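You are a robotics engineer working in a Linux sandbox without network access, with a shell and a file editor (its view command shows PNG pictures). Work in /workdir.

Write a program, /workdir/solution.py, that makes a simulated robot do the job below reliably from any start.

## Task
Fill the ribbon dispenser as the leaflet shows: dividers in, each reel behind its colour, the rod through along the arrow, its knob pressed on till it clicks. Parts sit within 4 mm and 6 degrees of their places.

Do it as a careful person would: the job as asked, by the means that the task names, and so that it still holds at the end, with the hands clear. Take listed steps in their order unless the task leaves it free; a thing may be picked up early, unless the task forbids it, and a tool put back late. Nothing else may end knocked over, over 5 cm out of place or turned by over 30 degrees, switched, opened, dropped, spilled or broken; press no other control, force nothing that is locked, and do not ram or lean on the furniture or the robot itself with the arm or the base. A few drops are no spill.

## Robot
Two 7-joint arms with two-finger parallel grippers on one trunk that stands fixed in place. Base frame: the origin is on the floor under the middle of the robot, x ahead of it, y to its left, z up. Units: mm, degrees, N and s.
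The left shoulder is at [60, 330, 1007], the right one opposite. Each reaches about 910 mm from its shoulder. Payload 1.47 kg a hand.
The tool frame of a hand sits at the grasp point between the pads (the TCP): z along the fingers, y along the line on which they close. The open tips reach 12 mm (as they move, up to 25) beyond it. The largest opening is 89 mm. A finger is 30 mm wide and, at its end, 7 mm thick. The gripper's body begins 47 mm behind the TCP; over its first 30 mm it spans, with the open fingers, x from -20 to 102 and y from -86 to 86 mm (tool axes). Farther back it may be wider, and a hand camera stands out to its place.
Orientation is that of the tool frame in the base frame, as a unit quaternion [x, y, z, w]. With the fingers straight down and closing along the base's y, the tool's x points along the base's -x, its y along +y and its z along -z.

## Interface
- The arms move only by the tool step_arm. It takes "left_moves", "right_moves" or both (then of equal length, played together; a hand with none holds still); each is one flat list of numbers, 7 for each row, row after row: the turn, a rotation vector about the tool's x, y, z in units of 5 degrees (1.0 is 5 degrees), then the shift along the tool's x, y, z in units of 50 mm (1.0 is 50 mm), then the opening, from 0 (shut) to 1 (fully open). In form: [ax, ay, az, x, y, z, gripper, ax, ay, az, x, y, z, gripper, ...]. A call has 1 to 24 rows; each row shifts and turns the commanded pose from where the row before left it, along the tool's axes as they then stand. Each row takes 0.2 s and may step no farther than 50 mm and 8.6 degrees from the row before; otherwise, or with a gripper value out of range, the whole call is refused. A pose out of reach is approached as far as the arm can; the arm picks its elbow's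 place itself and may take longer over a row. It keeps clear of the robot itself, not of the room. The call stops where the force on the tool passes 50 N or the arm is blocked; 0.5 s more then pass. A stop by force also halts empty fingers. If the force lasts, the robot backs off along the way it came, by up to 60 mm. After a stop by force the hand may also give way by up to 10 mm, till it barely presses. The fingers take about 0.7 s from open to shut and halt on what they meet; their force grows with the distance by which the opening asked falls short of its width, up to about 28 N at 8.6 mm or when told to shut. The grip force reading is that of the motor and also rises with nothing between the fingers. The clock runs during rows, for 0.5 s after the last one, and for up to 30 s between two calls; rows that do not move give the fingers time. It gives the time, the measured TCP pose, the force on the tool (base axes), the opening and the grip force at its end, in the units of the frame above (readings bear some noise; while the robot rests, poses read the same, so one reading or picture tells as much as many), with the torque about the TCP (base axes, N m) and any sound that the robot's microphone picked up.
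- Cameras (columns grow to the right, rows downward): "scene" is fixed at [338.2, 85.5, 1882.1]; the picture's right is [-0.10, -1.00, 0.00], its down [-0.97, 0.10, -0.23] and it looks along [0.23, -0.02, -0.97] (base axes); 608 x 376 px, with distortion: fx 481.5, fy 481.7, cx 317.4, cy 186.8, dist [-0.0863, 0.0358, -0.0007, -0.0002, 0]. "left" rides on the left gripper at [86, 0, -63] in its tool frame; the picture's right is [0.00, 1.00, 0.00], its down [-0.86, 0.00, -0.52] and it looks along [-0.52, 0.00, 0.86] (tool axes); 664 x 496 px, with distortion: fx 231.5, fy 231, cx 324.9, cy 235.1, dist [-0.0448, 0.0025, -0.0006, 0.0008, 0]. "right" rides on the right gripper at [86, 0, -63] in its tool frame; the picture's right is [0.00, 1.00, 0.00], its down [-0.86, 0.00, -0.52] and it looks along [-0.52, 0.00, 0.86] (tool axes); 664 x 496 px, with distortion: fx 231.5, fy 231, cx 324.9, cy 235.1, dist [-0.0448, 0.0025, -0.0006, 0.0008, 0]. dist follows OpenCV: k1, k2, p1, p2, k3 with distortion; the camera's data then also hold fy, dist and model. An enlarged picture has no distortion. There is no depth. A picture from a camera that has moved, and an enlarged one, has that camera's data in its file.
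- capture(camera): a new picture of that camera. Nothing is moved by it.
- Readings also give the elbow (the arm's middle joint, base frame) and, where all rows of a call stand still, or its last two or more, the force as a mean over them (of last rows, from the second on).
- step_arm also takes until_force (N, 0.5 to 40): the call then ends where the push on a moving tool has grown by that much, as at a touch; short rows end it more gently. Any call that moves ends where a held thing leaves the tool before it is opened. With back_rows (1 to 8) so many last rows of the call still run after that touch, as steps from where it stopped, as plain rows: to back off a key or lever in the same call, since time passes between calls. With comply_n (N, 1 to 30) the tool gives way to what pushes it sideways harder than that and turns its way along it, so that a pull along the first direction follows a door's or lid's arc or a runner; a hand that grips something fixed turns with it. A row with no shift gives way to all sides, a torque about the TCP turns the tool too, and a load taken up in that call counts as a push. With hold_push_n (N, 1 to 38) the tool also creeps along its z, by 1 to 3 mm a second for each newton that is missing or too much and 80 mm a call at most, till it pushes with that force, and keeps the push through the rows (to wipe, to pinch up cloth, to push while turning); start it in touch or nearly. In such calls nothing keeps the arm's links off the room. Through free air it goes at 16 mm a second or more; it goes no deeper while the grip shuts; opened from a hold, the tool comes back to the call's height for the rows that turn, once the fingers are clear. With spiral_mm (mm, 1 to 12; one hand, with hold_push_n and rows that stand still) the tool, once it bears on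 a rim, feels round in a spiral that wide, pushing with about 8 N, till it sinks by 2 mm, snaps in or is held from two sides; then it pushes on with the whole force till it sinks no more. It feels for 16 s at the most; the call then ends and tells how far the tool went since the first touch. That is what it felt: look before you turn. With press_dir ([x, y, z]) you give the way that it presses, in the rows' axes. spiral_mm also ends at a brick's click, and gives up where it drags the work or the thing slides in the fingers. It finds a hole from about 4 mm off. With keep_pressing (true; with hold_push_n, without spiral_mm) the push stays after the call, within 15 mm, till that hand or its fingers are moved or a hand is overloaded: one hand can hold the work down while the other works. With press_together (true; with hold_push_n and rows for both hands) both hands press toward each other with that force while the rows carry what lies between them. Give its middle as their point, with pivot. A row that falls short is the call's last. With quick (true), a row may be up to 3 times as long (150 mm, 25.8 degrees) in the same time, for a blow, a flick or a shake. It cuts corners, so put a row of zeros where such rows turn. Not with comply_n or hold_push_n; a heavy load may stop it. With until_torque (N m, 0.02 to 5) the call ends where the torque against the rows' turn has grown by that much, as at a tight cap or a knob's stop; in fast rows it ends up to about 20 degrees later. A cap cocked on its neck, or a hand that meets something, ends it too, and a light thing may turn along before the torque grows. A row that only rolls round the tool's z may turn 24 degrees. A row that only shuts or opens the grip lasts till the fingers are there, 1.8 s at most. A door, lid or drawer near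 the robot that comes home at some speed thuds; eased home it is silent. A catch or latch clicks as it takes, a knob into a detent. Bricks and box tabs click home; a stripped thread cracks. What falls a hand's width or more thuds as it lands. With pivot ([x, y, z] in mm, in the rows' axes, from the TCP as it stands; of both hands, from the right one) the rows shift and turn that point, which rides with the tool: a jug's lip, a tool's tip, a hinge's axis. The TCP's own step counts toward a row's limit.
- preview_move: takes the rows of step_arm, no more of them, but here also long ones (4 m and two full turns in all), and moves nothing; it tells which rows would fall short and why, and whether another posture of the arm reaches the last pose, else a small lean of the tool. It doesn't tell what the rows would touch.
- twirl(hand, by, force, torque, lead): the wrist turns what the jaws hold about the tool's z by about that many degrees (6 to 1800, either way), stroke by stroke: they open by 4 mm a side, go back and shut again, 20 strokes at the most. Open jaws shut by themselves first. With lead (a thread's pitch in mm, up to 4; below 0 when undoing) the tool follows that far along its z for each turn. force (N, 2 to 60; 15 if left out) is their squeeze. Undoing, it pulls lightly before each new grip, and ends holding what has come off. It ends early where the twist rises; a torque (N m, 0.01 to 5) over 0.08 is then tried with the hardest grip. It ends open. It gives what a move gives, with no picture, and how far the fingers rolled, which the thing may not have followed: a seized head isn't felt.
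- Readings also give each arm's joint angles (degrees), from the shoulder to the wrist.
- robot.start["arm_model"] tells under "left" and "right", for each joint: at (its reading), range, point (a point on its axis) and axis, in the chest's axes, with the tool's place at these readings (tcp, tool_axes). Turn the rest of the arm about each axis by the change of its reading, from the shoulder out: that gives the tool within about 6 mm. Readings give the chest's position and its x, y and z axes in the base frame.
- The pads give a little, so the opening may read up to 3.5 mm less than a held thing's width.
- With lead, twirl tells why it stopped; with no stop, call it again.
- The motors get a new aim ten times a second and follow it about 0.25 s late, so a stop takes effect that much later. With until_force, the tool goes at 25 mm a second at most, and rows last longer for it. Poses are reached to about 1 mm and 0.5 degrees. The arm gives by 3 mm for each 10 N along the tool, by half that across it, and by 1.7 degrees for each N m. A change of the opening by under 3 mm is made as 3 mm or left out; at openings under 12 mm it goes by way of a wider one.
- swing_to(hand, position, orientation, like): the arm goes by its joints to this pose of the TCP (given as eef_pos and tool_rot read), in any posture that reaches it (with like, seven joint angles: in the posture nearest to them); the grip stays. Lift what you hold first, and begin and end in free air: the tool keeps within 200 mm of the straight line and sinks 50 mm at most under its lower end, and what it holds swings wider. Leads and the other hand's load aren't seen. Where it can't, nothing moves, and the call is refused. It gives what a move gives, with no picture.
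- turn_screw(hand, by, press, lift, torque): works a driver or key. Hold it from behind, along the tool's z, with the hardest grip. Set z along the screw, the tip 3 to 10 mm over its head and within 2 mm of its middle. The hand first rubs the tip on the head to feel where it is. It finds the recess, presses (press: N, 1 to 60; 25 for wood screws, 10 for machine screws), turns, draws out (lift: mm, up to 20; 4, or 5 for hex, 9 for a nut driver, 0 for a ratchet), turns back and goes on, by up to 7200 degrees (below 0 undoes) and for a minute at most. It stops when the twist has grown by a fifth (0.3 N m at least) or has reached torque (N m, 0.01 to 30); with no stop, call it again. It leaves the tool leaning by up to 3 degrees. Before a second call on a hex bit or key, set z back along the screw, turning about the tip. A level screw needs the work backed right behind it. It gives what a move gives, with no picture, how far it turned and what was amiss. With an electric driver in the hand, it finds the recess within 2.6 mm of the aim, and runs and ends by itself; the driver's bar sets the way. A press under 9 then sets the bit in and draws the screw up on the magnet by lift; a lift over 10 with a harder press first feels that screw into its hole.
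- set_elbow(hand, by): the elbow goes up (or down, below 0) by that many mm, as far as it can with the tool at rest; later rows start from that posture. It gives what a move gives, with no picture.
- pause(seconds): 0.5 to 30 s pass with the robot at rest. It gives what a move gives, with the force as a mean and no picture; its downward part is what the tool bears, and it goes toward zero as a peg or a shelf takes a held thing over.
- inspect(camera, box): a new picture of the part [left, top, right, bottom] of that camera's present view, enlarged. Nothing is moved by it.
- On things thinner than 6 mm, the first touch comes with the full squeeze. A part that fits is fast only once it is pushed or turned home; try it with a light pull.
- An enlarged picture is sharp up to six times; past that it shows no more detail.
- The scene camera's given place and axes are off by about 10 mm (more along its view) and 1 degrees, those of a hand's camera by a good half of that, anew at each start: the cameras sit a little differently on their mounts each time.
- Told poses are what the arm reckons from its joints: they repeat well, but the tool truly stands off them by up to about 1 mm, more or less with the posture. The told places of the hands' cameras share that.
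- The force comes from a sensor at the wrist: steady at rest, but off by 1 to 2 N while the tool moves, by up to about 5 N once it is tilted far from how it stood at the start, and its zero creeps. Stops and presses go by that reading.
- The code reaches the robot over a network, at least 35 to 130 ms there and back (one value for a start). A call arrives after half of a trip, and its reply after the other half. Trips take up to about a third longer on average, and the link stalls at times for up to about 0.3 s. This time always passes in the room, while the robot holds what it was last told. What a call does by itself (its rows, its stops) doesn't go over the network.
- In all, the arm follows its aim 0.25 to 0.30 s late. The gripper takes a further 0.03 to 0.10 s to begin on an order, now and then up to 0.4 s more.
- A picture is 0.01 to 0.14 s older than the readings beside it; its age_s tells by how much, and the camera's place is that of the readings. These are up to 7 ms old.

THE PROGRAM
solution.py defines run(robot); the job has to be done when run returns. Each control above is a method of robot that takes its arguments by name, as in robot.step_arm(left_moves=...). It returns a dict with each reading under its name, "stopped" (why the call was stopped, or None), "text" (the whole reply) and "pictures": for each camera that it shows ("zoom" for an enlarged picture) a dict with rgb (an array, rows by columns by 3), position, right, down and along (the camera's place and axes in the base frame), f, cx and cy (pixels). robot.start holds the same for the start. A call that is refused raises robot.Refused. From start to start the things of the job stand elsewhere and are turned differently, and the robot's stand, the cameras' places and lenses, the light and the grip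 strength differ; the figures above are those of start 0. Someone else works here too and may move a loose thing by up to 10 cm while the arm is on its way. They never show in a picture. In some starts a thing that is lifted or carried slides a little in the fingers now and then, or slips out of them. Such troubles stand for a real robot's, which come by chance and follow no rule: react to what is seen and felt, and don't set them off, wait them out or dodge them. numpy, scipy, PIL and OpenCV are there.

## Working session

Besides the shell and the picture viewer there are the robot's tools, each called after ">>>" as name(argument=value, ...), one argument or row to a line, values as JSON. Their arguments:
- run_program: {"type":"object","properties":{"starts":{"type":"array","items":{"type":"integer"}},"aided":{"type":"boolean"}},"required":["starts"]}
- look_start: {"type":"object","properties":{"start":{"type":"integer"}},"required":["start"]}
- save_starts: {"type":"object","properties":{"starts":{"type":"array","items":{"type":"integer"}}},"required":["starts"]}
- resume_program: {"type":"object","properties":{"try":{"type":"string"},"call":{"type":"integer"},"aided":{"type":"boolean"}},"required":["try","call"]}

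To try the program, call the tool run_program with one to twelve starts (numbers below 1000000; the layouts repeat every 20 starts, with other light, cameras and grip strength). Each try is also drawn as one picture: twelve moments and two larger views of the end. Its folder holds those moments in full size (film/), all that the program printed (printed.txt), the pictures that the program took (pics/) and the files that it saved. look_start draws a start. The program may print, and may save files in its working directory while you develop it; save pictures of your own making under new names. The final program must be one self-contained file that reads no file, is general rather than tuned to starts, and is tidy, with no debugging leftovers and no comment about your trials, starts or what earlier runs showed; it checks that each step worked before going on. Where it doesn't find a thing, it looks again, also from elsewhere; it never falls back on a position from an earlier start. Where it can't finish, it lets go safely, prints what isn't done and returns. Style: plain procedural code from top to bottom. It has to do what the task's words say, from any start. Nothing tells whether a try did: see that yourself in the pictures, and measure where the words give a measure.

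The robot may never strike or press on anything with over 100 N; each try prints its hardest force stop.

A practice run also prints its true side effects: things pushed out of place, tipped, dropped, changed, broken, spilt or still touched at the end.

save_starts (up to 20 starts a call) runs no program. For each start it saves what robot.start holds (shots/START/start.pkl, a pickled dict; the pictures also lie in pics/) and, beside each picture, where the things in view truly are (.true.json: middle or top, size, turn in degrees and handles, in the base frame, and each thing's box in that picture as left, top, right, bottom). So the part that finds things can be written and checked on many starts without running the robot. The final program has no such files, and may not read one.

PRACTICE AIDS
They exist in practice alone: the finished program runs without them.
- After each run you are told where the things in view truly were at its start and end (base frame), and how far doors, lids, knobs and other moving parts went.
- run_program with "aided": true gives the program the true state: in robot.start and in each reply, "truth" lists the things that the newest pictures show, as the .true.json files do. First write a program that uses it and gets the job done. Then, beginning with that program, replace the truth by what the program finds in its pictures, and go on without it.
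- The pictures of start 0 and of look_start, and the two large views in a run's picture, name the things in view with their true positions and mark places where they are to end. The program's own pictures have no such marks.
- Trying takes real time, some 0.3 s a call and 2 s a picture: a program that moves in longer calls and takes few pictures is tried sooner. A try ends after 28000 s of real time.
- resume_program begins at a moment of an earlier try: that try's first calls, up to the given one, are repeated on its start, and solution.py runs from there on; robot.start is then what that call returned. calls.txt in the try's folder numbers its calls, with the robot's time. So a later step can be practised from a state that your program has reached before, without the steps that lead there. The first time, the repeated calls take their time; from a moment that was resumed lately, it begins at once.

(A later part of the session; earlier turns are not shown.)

```bash
cd /workdir; ls; wc -l src/*; cat src/a_base.py src/a_model.py src/b_fit.py
```

```text
__pycache__
cal_fing.pkl
cal_frames.pkl
cal_mounts.pkl
dev.py
devmode.sh
devrun.py
final.sh
frame_x.npy
ft.py
ft2.py
g_fing.pkl
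g_fing.py
g_frame.py
g_parts.py
geo.py
gfit.py
inject_off.json
lg.sh
lg2.sh
lib0.py
lib1.py
lint.py
m1.py
mont.py
my
pics
reg.py
rep.py
res.py
runs
shots
solution.py
src
src_016
src_019
src_023
src_planA
start0
t1.py
t10.py
t11.py
t12.py
t13.py
t14.py
t15.py
t16.py
t17.py
t18.py
t19.py
t2.py
t20.py
t21.py
t22.py
t23.py
t24.py
t25.py
t26.py
t27.py
t28.py
t3.py
t30.py
t31.py
t32.py
t33.py
t34.py
t35.py
t36.py
t37.py
t38.py
t39.py
t4.py
t5.py
t6.py
t7.py
t8.py
t9.py
tchk.py
tcol.py
treach.py
  122 src/a_base.py
   75 src/a_model.py
  188 src/b_fit.py
  266 src/c_robot.py
  299 src/d_find.py
  294 src/e_hand.py
  247 src/f_steps.py
   58 src/z_run.py
 1549 total
from functools import lru_cache
from itertools import product

import cv2
import numpy as np
from scipy.optimize import linear_sum_assignment
from scipy.spatial import ConvexHull
from scipy.spatial.transform import Rotation


# ---------------------------------------------------------------- poses and shapes

def pose(at=(0, 0, 0), turn=(0, 0, 0)):
    """4 x 4 pose from a place (mm) and a rotation vector (degrees)."""
    m = np.eye(4)
    m[:3, :3] = cv2.Rodrigues(np.radians(np.array(turn, float)))[0]
    m[:3, 3] = at
    return m


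def inv(m):
    return np.linalg.inv(m)


def apply(m, points):
    return np.asarray(points, float) @ m[:3, :3].T + m[:3, 3]


def turn_of(m):
    return Rotation.from_matrix(m[:3, :3]).as_rotvec(degrees=True)


def norm(v):
    return float(np.linalg.norm(v))


def unit(v):
    return np.asarray(v, float) / np.maximum(np.linalg.norm(v, axis=-1, keepdims=True), 1e-9)


def wrap(angle):
    return (angle + 180) % 360 - 180


def bearing(v):
    return float(np.degrees(np.arctan2(v[1], v[0])))


def lean_of(axis):
    """The angle between a direction and straight up."""
    return float(np.degrees(np.arccos(np.clip(axis[2], -1, 1))))


def solid(corners, gap):
    """Convex body. Each edge sample is a row: point, direction and the normals of the two faces."""
    corners = np.array(corners, float)
    hull = ConvexHull(corners)
    edges = []
    for i, face in enumerate(hull.simplices):
        for k, j in enumerate(hull.neighbors[i]):
            n1, n2 = hull.equations[i, :3], hull.equations[j, :3]
            if j > i and n1 @ n2 < 0.99999:
                a, b = corners[np.delete(face, k)]
                count = max(1, int(norm(b - a) / gap))
                edges += [[*(a + (b - a) * (t + 0.5) / count), *unit(b - a), *n1, *n2] for t in range(count)]
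    return {"corners": [corners], "planes": [np.unique(hull.equations.round(5), axis=0)], "edges": np.array(edges)}


def prism(x0, x1, outline, gap):
    return solid([(x, y, z) for x in (x0, x1) for y, z in outline], gap)


def block(x0, x1, y0, y1, z0, z1, gap=5):
    return prism(x0, x1, [(y0, z0), (y1, z0), (y1, z1), (y0, z1)], gap)


def lathe(profile, gap):
    """Round body about x from (x, radius) pairs."""
    angles = np.arange(32) * np.pi / 16
    return solid([(x, r * np.cos(a), r * np.sin(a)) for x, r in profile for a in angles], gap)


def rim(x, radius, facing):
    """The edge of a round hole about x."""
    rows = [[x, radius * np.cos(a), radius * np.sin(a), 0, -np.sin(a), np.cos(a), facing, 0, 0,
             0, -np.cos(a), -np.sin(a)] for a in np.arange(16) * np.pi / 8]
    return {"corners": [], "planes": [], "edges": np.array(rows)}


def join(*parts):
    """One shape from several, less the edges where they meet."""
    edges = []
    for part in parts:
        free = np.ones(len(part["edges"]), bool)
        for planes in (p for other in parts if other is not part and part["planes"] for p in other["planes"]):
            free &= (part["edges"][:, :3] @ planes[:, :3].T + planes[:, 3]).max(1) > 0.02
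        edges.append(part["edges"][free])
    return {"corners": [c for part in parts for c in part["corners"]],
            "planes": [p for part in parts for p in part["planes"]], "edges": np.vstack(edges)}


def lowest(shape, at):
    return float(apply(at, np.vstack(shape["corners"]))[:, 2].min())


def overlaps(shape, at, points, margin):
    """How many of the shape's pieces hold any of these points."""
    local = apply(inv(at), points)
    return sum(((local @ planes[:, :3].T + planes[:, 3]).max(1) < margin).any() for planes in shape["planes"])


def blocked(shape, points, eye):
    """Which points the shape hides from the eye, all in the shape's own axes."""
    hidden = np.zeros(len(points), bool)
    for planes in shape["planes"]:
        a = points @ planes[:, :3].T + planes[:, 3] + 0.05
        b = planes[:, :3] @ eye + planes[:, 3] + 0.05
        t = a / np.where(a == b, 1e-9, a - b)
        enter = np.where((a > 0) & (b <= 0), t, 0).max(1)
        leave = np.where((a <= 0) & (b > 0), t, 1).min(1)
        hidden |= (enter < leave) & ~((a > 0) & (b > 0)).any(1)
    return hidden


def gripper(opening):
    """The fingers as the hand's camera sees them, and the edge of the gripper's body where their links lie behind."""
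    z = tip_reach(opening)
    parts = []
    for side in (-1, 1):
        y = side * opening / 2
        pad = [(k * x, y + side * t, z - back) for t in (0.05, 2) for k in (-1, 1)
               for x, back in ((14.6, 1.8), (12.8, 0), (14.6, 35.5), (12.8, 37.3))]
        back = join(block(-16, 16, y + side * 2, y + side * 7, z - 39, z - 1.4, 1.5),
                    block(-7.8, 7.8, y + side * 7, y + side * 14, z - 39, z - 10.2, 1.5))
        back["edges"] = back["edges"][back["edges"][:, 2] > z - 27]
        parts += [solid(pad, 1.5), back]
    body = np.array([[24.45, y, -46.5, 0, 1, 0, 0, 0, -1, -1, 0, 0] for y in np.arange(-22, 22.1, 0.8)])
    return join(*parts, {"corners": [], "planes": [], "edges": body[abs(body[:, 1]) > opening / 4 + 7]})


@lru_cache
def bulk(opening, camera=False):
    """The room that a hand takes, with a little to spare."""
    z = tip_reach(opening)
    parts = [block(-38, 26, -55, 55, -260, -45, 999)] + [block(26, 105, -28, 28, -88, -44, 999)] * camera
    for side in (-1, 1):
        y = side * opening / 2
        parts += [block(-16.8, 16.8, y - side * 0.3, y + side * 8, z - 42, z + 0.8, 999),
                  solid([(x, y + side * t, z - 9.5) for x in (-9, 9) for t in (2, 15)]
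                        + [(x, side * t, -46) for x in (-19, 19) for t in (2 + opening / 5, 66 + opening / 4)], 999)]
    return {"planes": [planes for part in parts for planes in part["planes"]]}


def outposts(opening):
    """The points of a hand that would meet something first: finger tips, links, body, camera and wrist."""
    z, y = tip_reach(opening), opening / 2
    half = [(x, y + t, z) for x in (-15, -7.5, 0, 7.5, 15) for t in (1, 7)] + [(x, y + 14, z - 11) for x in (-9, 9)]
    half += [(x, 64 + y / 2, -47) for x in (-20, 20)]
    half += [(102, 25, -47), (102, 25, -85), (-45, 45, -120), (-50, 50, -250)]
    return np.array(half + [(x, -y, z) for x, y, z in half])


def tip_reach(opening):
    """How far the finger tips stand beyond the TCP; the fingers swing on 55 mm links."""
    return float(np.sqrt(55 ** 2 - (opening / 2 - 9) ** 2) - 30.95)


# The parts. Each has its origin on the rod's line, x along that line and z up.
AXIS = 36
HALF = 120
SLOTS = (-76, -38, 0, 38, 76)
BAYS = (-95, -57, -19, 19, 57, 95)
ROD_LENGTH = 254.5
FRAME = join(
    block(-120, 120, -37, 37, -36, -26, 6),
    *[prism(k * 112, k * 120, [(-37, -26), (37, -26), (37, 6), (21, 20), (-21, 20), (-37, 6)], 4) for k in (-1, 1)],
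    *[block(-112, 112, k * 32, k * 37, -26, -10.5, 6) for k in (-1, 1)],
    *[block(max(x - 16.5, -112), x + 16.5 + (x > 90) / 2, k * 27.5, k * 32, -26, -11, 4)
      for x in BAYS for k in (-1, 1)],
    *[rim(k * x, 4.5, k * facing) for x, facing in ((112, -1), (120, 1)) for k in (-1, 1)])
DIVIDER = join(prism(-2, 2, [(-28.7, -26), (28.7, -26), (30.9, -23.8), (30.9, 6), (15, 20), (-15, 20), (-30.9, 6),
                             (-30.9, -23.8)], 1.3), rim(-2, 5.5, -1), rim(2, 5.5, 1))
RACK = block(-8, 8, -33, 33, -27, -8)
REEL = join(lathe([(-10, 26), (-9, 26)], 2), lathe([(-9, 23.5), (9, 23.5)], 2), lathe([(9, 26), (10, 26)], 2),
            *[rim(k * 10, r, k) for k in (-1, 1) for r in (9, 14)])
ROD = join(lathe([(-18, 9), (-16, 11), (-1, 11), (0, 10)], 1.5),
           lathe([(0, 4), (ROD_LENGTH - 5.5, 4), (ROD_LENGTH, 1.8)], 3))
KNOB = join(lathe([(-9.5, 10), (-8.5, 11), (7.5, 11), (9.5, 9)], 1.2), rim(-9.5, 4.9, -1))

# Colours as hue, the doubt in it, and the least and the most saturation.
COLOURS = {"mat": (157, 14, 0.15, 0.5), "wood": (36, 8.5, 0.2, 0.68), "brown": (20.5, 7, 0.18, 0.8),
           "timber": (29, 15, 0.18, 0.68), "red": (-3, 11, 0.42, 1.2), "orange": (25, 10, 0.57, 1.2),
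           "yellow": (52, 13, 0.48, 1.2), "green": (131, 12, 0.33, 1.2), "blue": (219, 16, 0.32, 1.2),
           "purple": (270, 20, 0.26, 1.2)}
MAT = np.float32([0.69, 1, 0.871])
RIBBONS = ("red", "orange", "yellow", "green", "blue", "purple")
ABOUT = pose(turn=(0, 0, 180))


# ---------------------------------------------------------------- fitting shapes to pictures

COARSE = (5, 3, 2, 1.3, 0.8, 0.5, 0.3, 0.25)
FINE = (0.8, 0.5, 0.3, 0.25, 0.2)


def project(view, points):
    local = apply(inv(view["camera"]), points)
    return local[..., :2] / np.maximum(local[..., 2:], 1.0) * view["f"] + view["centre"]


def on_level(view, pixels, height):
    """Where the rays through these pixels meet a level plane."""
    flat = (np.asarray(pixels, float) - view["centre"]) / view["f"]
    rays = np.concatenate([flat, np.ones_like(flat[..., :1])], -1) @ view["camera"][:3, :3].T
    eye = view["camera"][:3, 3]
    return eye + rays * (height - eye[2]) / np.minimum(rays[..., 2:], -0.05)


def sample(image, pixels):
    pixels = pixels.astype(np.float32)
    return cv2.remap(image, pixels[..., 0], pixels[..., 1], cv2.INTER_LINEAR, borderMode=cv2.BORDER_REPLICATE)


def tint(view, colour):
    """How surely each pixel has that colour, from 0 to 1. Brown is yellower in the shade, and pale wood in glare;
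    orange is more vivid than brown. Against the frame, whose shade is brown too, the darker and redder counts more."""
    if colour not in view["tints"]:
        hue, saturation, value = cv2.split(view["hsv"])
        if colour == "black":
            sure = (0.36 - value) / 0.12
        elif colour == "finger":
            sure = (1.3 * np.percentile(value, 8) + 0.18 - value) / 0.12
        elif colour == "frame":
            sure = np.maximum(tint(view, "wood"), 0.7 * (1 - tint(view, "mat")) * (1 - tint(view, "black")))
        else:
            middle, width, least, most = COLOURS[colour]
            vivid = (saturation + 0.4 * value - 0.82) / 0.06
            limits = [(saturation - least) / 0.06, (most - saturation) / 0.06] + [vivid] * (colour == "orange")
            if colour == "brown":
                limits += [-vivid, np.where(view["over frame"], (29 - hue + 8 * saturation - 12 * value) / 9, 1)]
                hue = np.clip(middle, hue - np.maximum(100 * (0.33 - value), 5 * view["over frame"]), hue)
            elif colour in ("wood", "timber"):
                hue = np.clip(middle, hue - 130 * np.maximum(value - 0.8, 0), hue)
            sure = np.min([(width - abs(wrap(hue - middle))) / 3, *limits], axis=0) + 0.5
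        view["tints"][colour] = np.clip(sure, 0, 1).astype(np.float32)
    return view["tints"][colour]


def seen_edges(view, shape, at, others):
    """The shape's edge points in view, their pixels, outward normals there, and which lie on its outline."""
    eye = apply(inv(at), view["camera"][:3, 3])
    edges = shape["edges"]
    sight = unit(eye - edges[:, :3])
    front1, front2 = (edges[:, 6:9] * sight).sum(1), (edges[:, 9:] * sight).sum(1)
    sharp = (edges[:, 6:9] * edges[:, 9:]).sum(1) < 0.9
    pixels = project(view, apply(at, edges[:, :3]))
    height, width = view["rgb"].shape[:2]
    keep = ((front1 * front2 <= 0) | (sharp & (front1 > 0))) & (abs((edges[:, 3:6] * sight).sum(1)) < 0.97)
    keep &= (pixels > 4).all(1) & (pixels < (width - 5, height - 5)).all(1)
    keep[keep] = ~blocked(shape, edges[keep, :3], eye)
    for other, where in others:
        into = inv(where) @ at
        keep[keep] = ~blocked(other, apply(into, edges[keep, :3]), apply(into, eye))
    edges, sight, pixels = edges[keep], sight[keep], pixels[keep]
    out = unit(np.cross(edges[:, 3:6], sight))
    out *= np.where((out * (edges[:, 6:9] + edges[:, 9:])).sum(1) < 0, -1, 1)[:, None]
    outline = ~blocked(shape, eye + 3 * (edges[:, :3] + 0.4 * out - eye), eye)
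    normals = unit(project(view, apply(at, edges[:, :3] + 0.1 * edges[:, 3:6])) - pixels)[:, ::-1] * (1, -1)
    away = project(view, apply(at, edges[:, :3] + 0.1 * out)) - pixels
    return edges[:, :3], pixels, normals * np.where((normals * away).sum(1) < 0, -1, 1)[:, None], outline


def match_edges(view, shape, at, colour, spread, others):
    """For each edge point, how many pixels off the picture shows that edge, and how clearly."""
    points, pixels, normals, outline = seen_edges(view, shape, at, others)
    keep = outline | (spread < 1.1)
    if keep.sum() < 4:
        return None
    points, pixels, normals, outline = points[keep], pixels[keep], normals[keep], outline[keep]
    zoom = view["f"] / np.median(np.linalg.norm(apply(at, points) - view["camera"][:3, 3], axis=1))
    width = max(spread * zoom, 1.0)
    steps = np.arange(-int(2.5 * width) - 5, int(2.5 * width) + 6)
    line = pixels[:, None] + normals[:, None] * steps[:, None]
    along = (normals[:, ::-1] * (1, -1))[:, None]
    rgb = sum(sample(view["rgb"], line + k * along) for k in (-1.5, 0, 1.5)) / 3
    slope = np.linalg.norm(rgb[:, 4:-2] - rgb[:, 2:-4], axis=2)
    clear = slope / (slope + 0.06 * (rgb[:, 3:-3].mean(2) + 30))
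    own, mat = sample(tint(view, colour), line), sample(tint(view, "mat"), line)
    contrast = np.maximum(own[:, :-6] - own[:, 6:], 0.6 * (mat[:, 6:] - mat[:, :-6]) * (colour != "frame"))
    if colour == "brown":
        light = rgb.sum(2) + 1
        contrast = np.maximum(contrast, own[:, :-6] * np.minimum(3 - 3 * light[:, :-6] / light[:, 6:], 0.7))
    clear *= np.where(outline[:, None], 0.15 + np.clip(contrast, 0, 0.85), 0.6)
    clear[:, 1:-1] *= (slope[:, 1:-1] >= slope[:, 2:]) & (slope[:, 1:-1] > slope[:, :-2])
    best = 1 + (clear * np.exp(-0.5 * (steps[3:-3] / width) ** 2))[:, 1:-1].argmax(1)
    rows = np.arange(len(points))
    a, b, c = (slope[rows, best + k] for k in (-1, 0, 1))
    offset = steps[3:-3][best] + np.clip(0.5 * (a - c) / np.minimum(a - 2 * b + c, -1e-6), -0.5, 0.5)
    return {"points": points, "pixels": pixels, "normals": normals, "outline": outline, "offset": offset,
            "clear": clear[rows, best], "width": np.full(len(rows), width), "zoom": np.full(len(rows), zoom)}


def fit(sights, at, freedom, colour, spreads, others=()):
    """Refine a pose from (view, shape) pairs. Freedom is the doubt in its own x, y, z, then in the turns about them.
    Gives the pose and the share of its outline that the pictures bear out."""
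    freedom = np.maximum(np.array(freedom, float), 1e-4)
    x = np.zeros(6)
    for spread in spreads:
        now = at @ pose(x[:3], x[3:])
        nudged = [at @ pose(y[:3], y[3:]) for y in x + 0.01 * np.eye(6)]
        found = []
        for view, shape in sights:
            m = match_edges(view, shape, now, colour, spread, [*others, *view["hidden by"]])
            if m:
                m["rate"] = np.stack([((project(view, apply(n, m["points"])) - m["pixels"]) * m["normals"]).sum(1)
                                      for n in nudged], 1) / 0.01
                found.append(m)
        if not found:
            return now, 0.0
        m = {key: np.concatenate([f[key] for f in found]) for key in found[0]}
        step = np.zeros(6)
        for cut in (2.5, 1.5, 1.0, 0.8, 0.8, 0.8):
            miss = m["offset"] - m["rate"] @ step
            weight = m["clear"] ** 2 / (1 + (miss / (cut * m["width"])) ** 2) ** 2 / m["width"] ** 2
            normal = m["rate"].T @ (m["rate"] * weight[:, None]) + np.diag(freedom ** -2)
            step = np.linalg.solve(normal, m["rate"].T @ (weight * m["offset"]) - x / freedom ** 2)
        x += step
    good = (m["clear"] > 0.25) & (abs(miss) < np.maximum(0.6 * m["zoom"], 1.2))
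    return at @ pose(x[:3], x[3:]), float(good[m["outline"]].sum() / max(m["outline"].sum(), 8))


def best_fit(sights, tries, freedom, colour, others=()):
    """The best fit from several guesses; a later guess has to be clearly better."""
    fits = [fit(sights, guess, freedom, colour, COARSE, others) for guess in tries]
    return next(f for f in fits if f[1] >= max(share for _, share in fits) - 0.04)


def silhouette(view, shape, at, corner, size):
    mask = np.zeros(size[::-1], np.uint8)
    for corners in shape["corners"]:
        outline = cv2.convexHull(np.int32(16 * (project(view, apply(at, corners)) - corner)))
        cv2.fillConvexPoly(mask, outline, 1, shift=4)
    return mask


def rummage(views, shape, colour, around, others):
    """Search at random about a place for poses whose silhouettes cover much of the colour and little else.
    Many groups of poses improve side by side. Gives the best of each, best first."""
    chance = np.random.default_rng(0)
    hull = ConvexHull(np.vstack(shape["corners"]))
    faces = hull.points[hull.simplices]
    areas = np.linalg.norm(np.cross(faces[:, 1] - faces[:, 0], faces[:, 2] - faces[:, 0]), axis=1)
    drawn = np.searchsorted(np.cumsum(areas), (np.arange(240) + 0.5) / 240 * areas.sum())
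    points, normals = np.einsum("pk,pkj->pj", chance.dirichlet((1, 1, 1), 240), faces[drawn]), hull.equations[drawn, :3]
    images = [tint(view, colour) - 0.8 * cv2.blur(tint(view, colour), (121, 121)) - 0.2 for view in views]
    for (view, image), (other, at) in product(zip(views, images), others):
        image[silhouette(view, other, at, 0, view["size"]) > 0] *= other is FRAME
    groups, each = 48, 40
    turns, places = np.tile(np.eye(3), (groups, 1, 1)), np.tile(around, (groups, 1))
    for size in (12, 6, 5, 4, 3, 3, 2, 2, 1.5, 1.5, 1, 1):
        steps = chance.normal(0, size, (groups * each, 6)) * (np.arange(groups * each) % each > 0)[:, None]
        turns = Rotation.from_rotvec(steps[:, 3:] * (0.05 if size < 12 else 1)).as_matrix() @ turns.repeat(each, 0)
        places = places.repeat(each, 0) + steps[:, :3]
        world = points @ turns.transpose(0, 2, 1) + places[:, None]
        scores = -np.clip(STATE["table"] - 1 - world[..., 2], 0, 3).sum(1)
        for view, image in zip(views, images):
            facing = np.einsum("nj,njk->nk", unit(view["camera"][:3, 3] - places), turns) @ normals.T
            scores += (np.maximum(facing, 0) * sample(image, project(view, world))).sum(1)
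        best = scores.reshape(groups, each).argmax(1) + np.arange(groups) * each
        turns, places, scores = turns[best], places[best], scores[best]
    return [pose(places[k], turn_of(turns[k])) for k in np.argsort(-scores)]


def likeness(view, image, shape, at, reach):
    """Slide the shape level, by up to reach pixels, to where its silhouette best covers the image's bright part."""
    pixels = project(view, apply(at, np.vstack(shape["corners"])))
    corner = pixels.min(0).astype(int) - 4
    size = np.minimum(pixels.max(0).astype(int) + 6 - corner, 500)
    inner = silhouette(view, shape, at, corner, size)
    ring = cv2.dilate(inner, np.ones((7, 7), np.uint8)) - inner
    window = cv2.warpAffine(image, np.float32(np.c_[np.eye(2), reach - corner]), tuple(size + 2 * reach))
    pattern = np.float32(inner / max(inner.sum(), 1) - ring / max(ring.sum(), 1))
    _, score, _, place = cv2.minMaxLoc(cv2.matchTemplate(window, pattern, cv2.TM_CCORR))
    origin = project(view, at[:3, 3]) + place - reach
    return score, pose(on_level(view, origin, at[2, 3]) - at[:3, 3]) @ at
```

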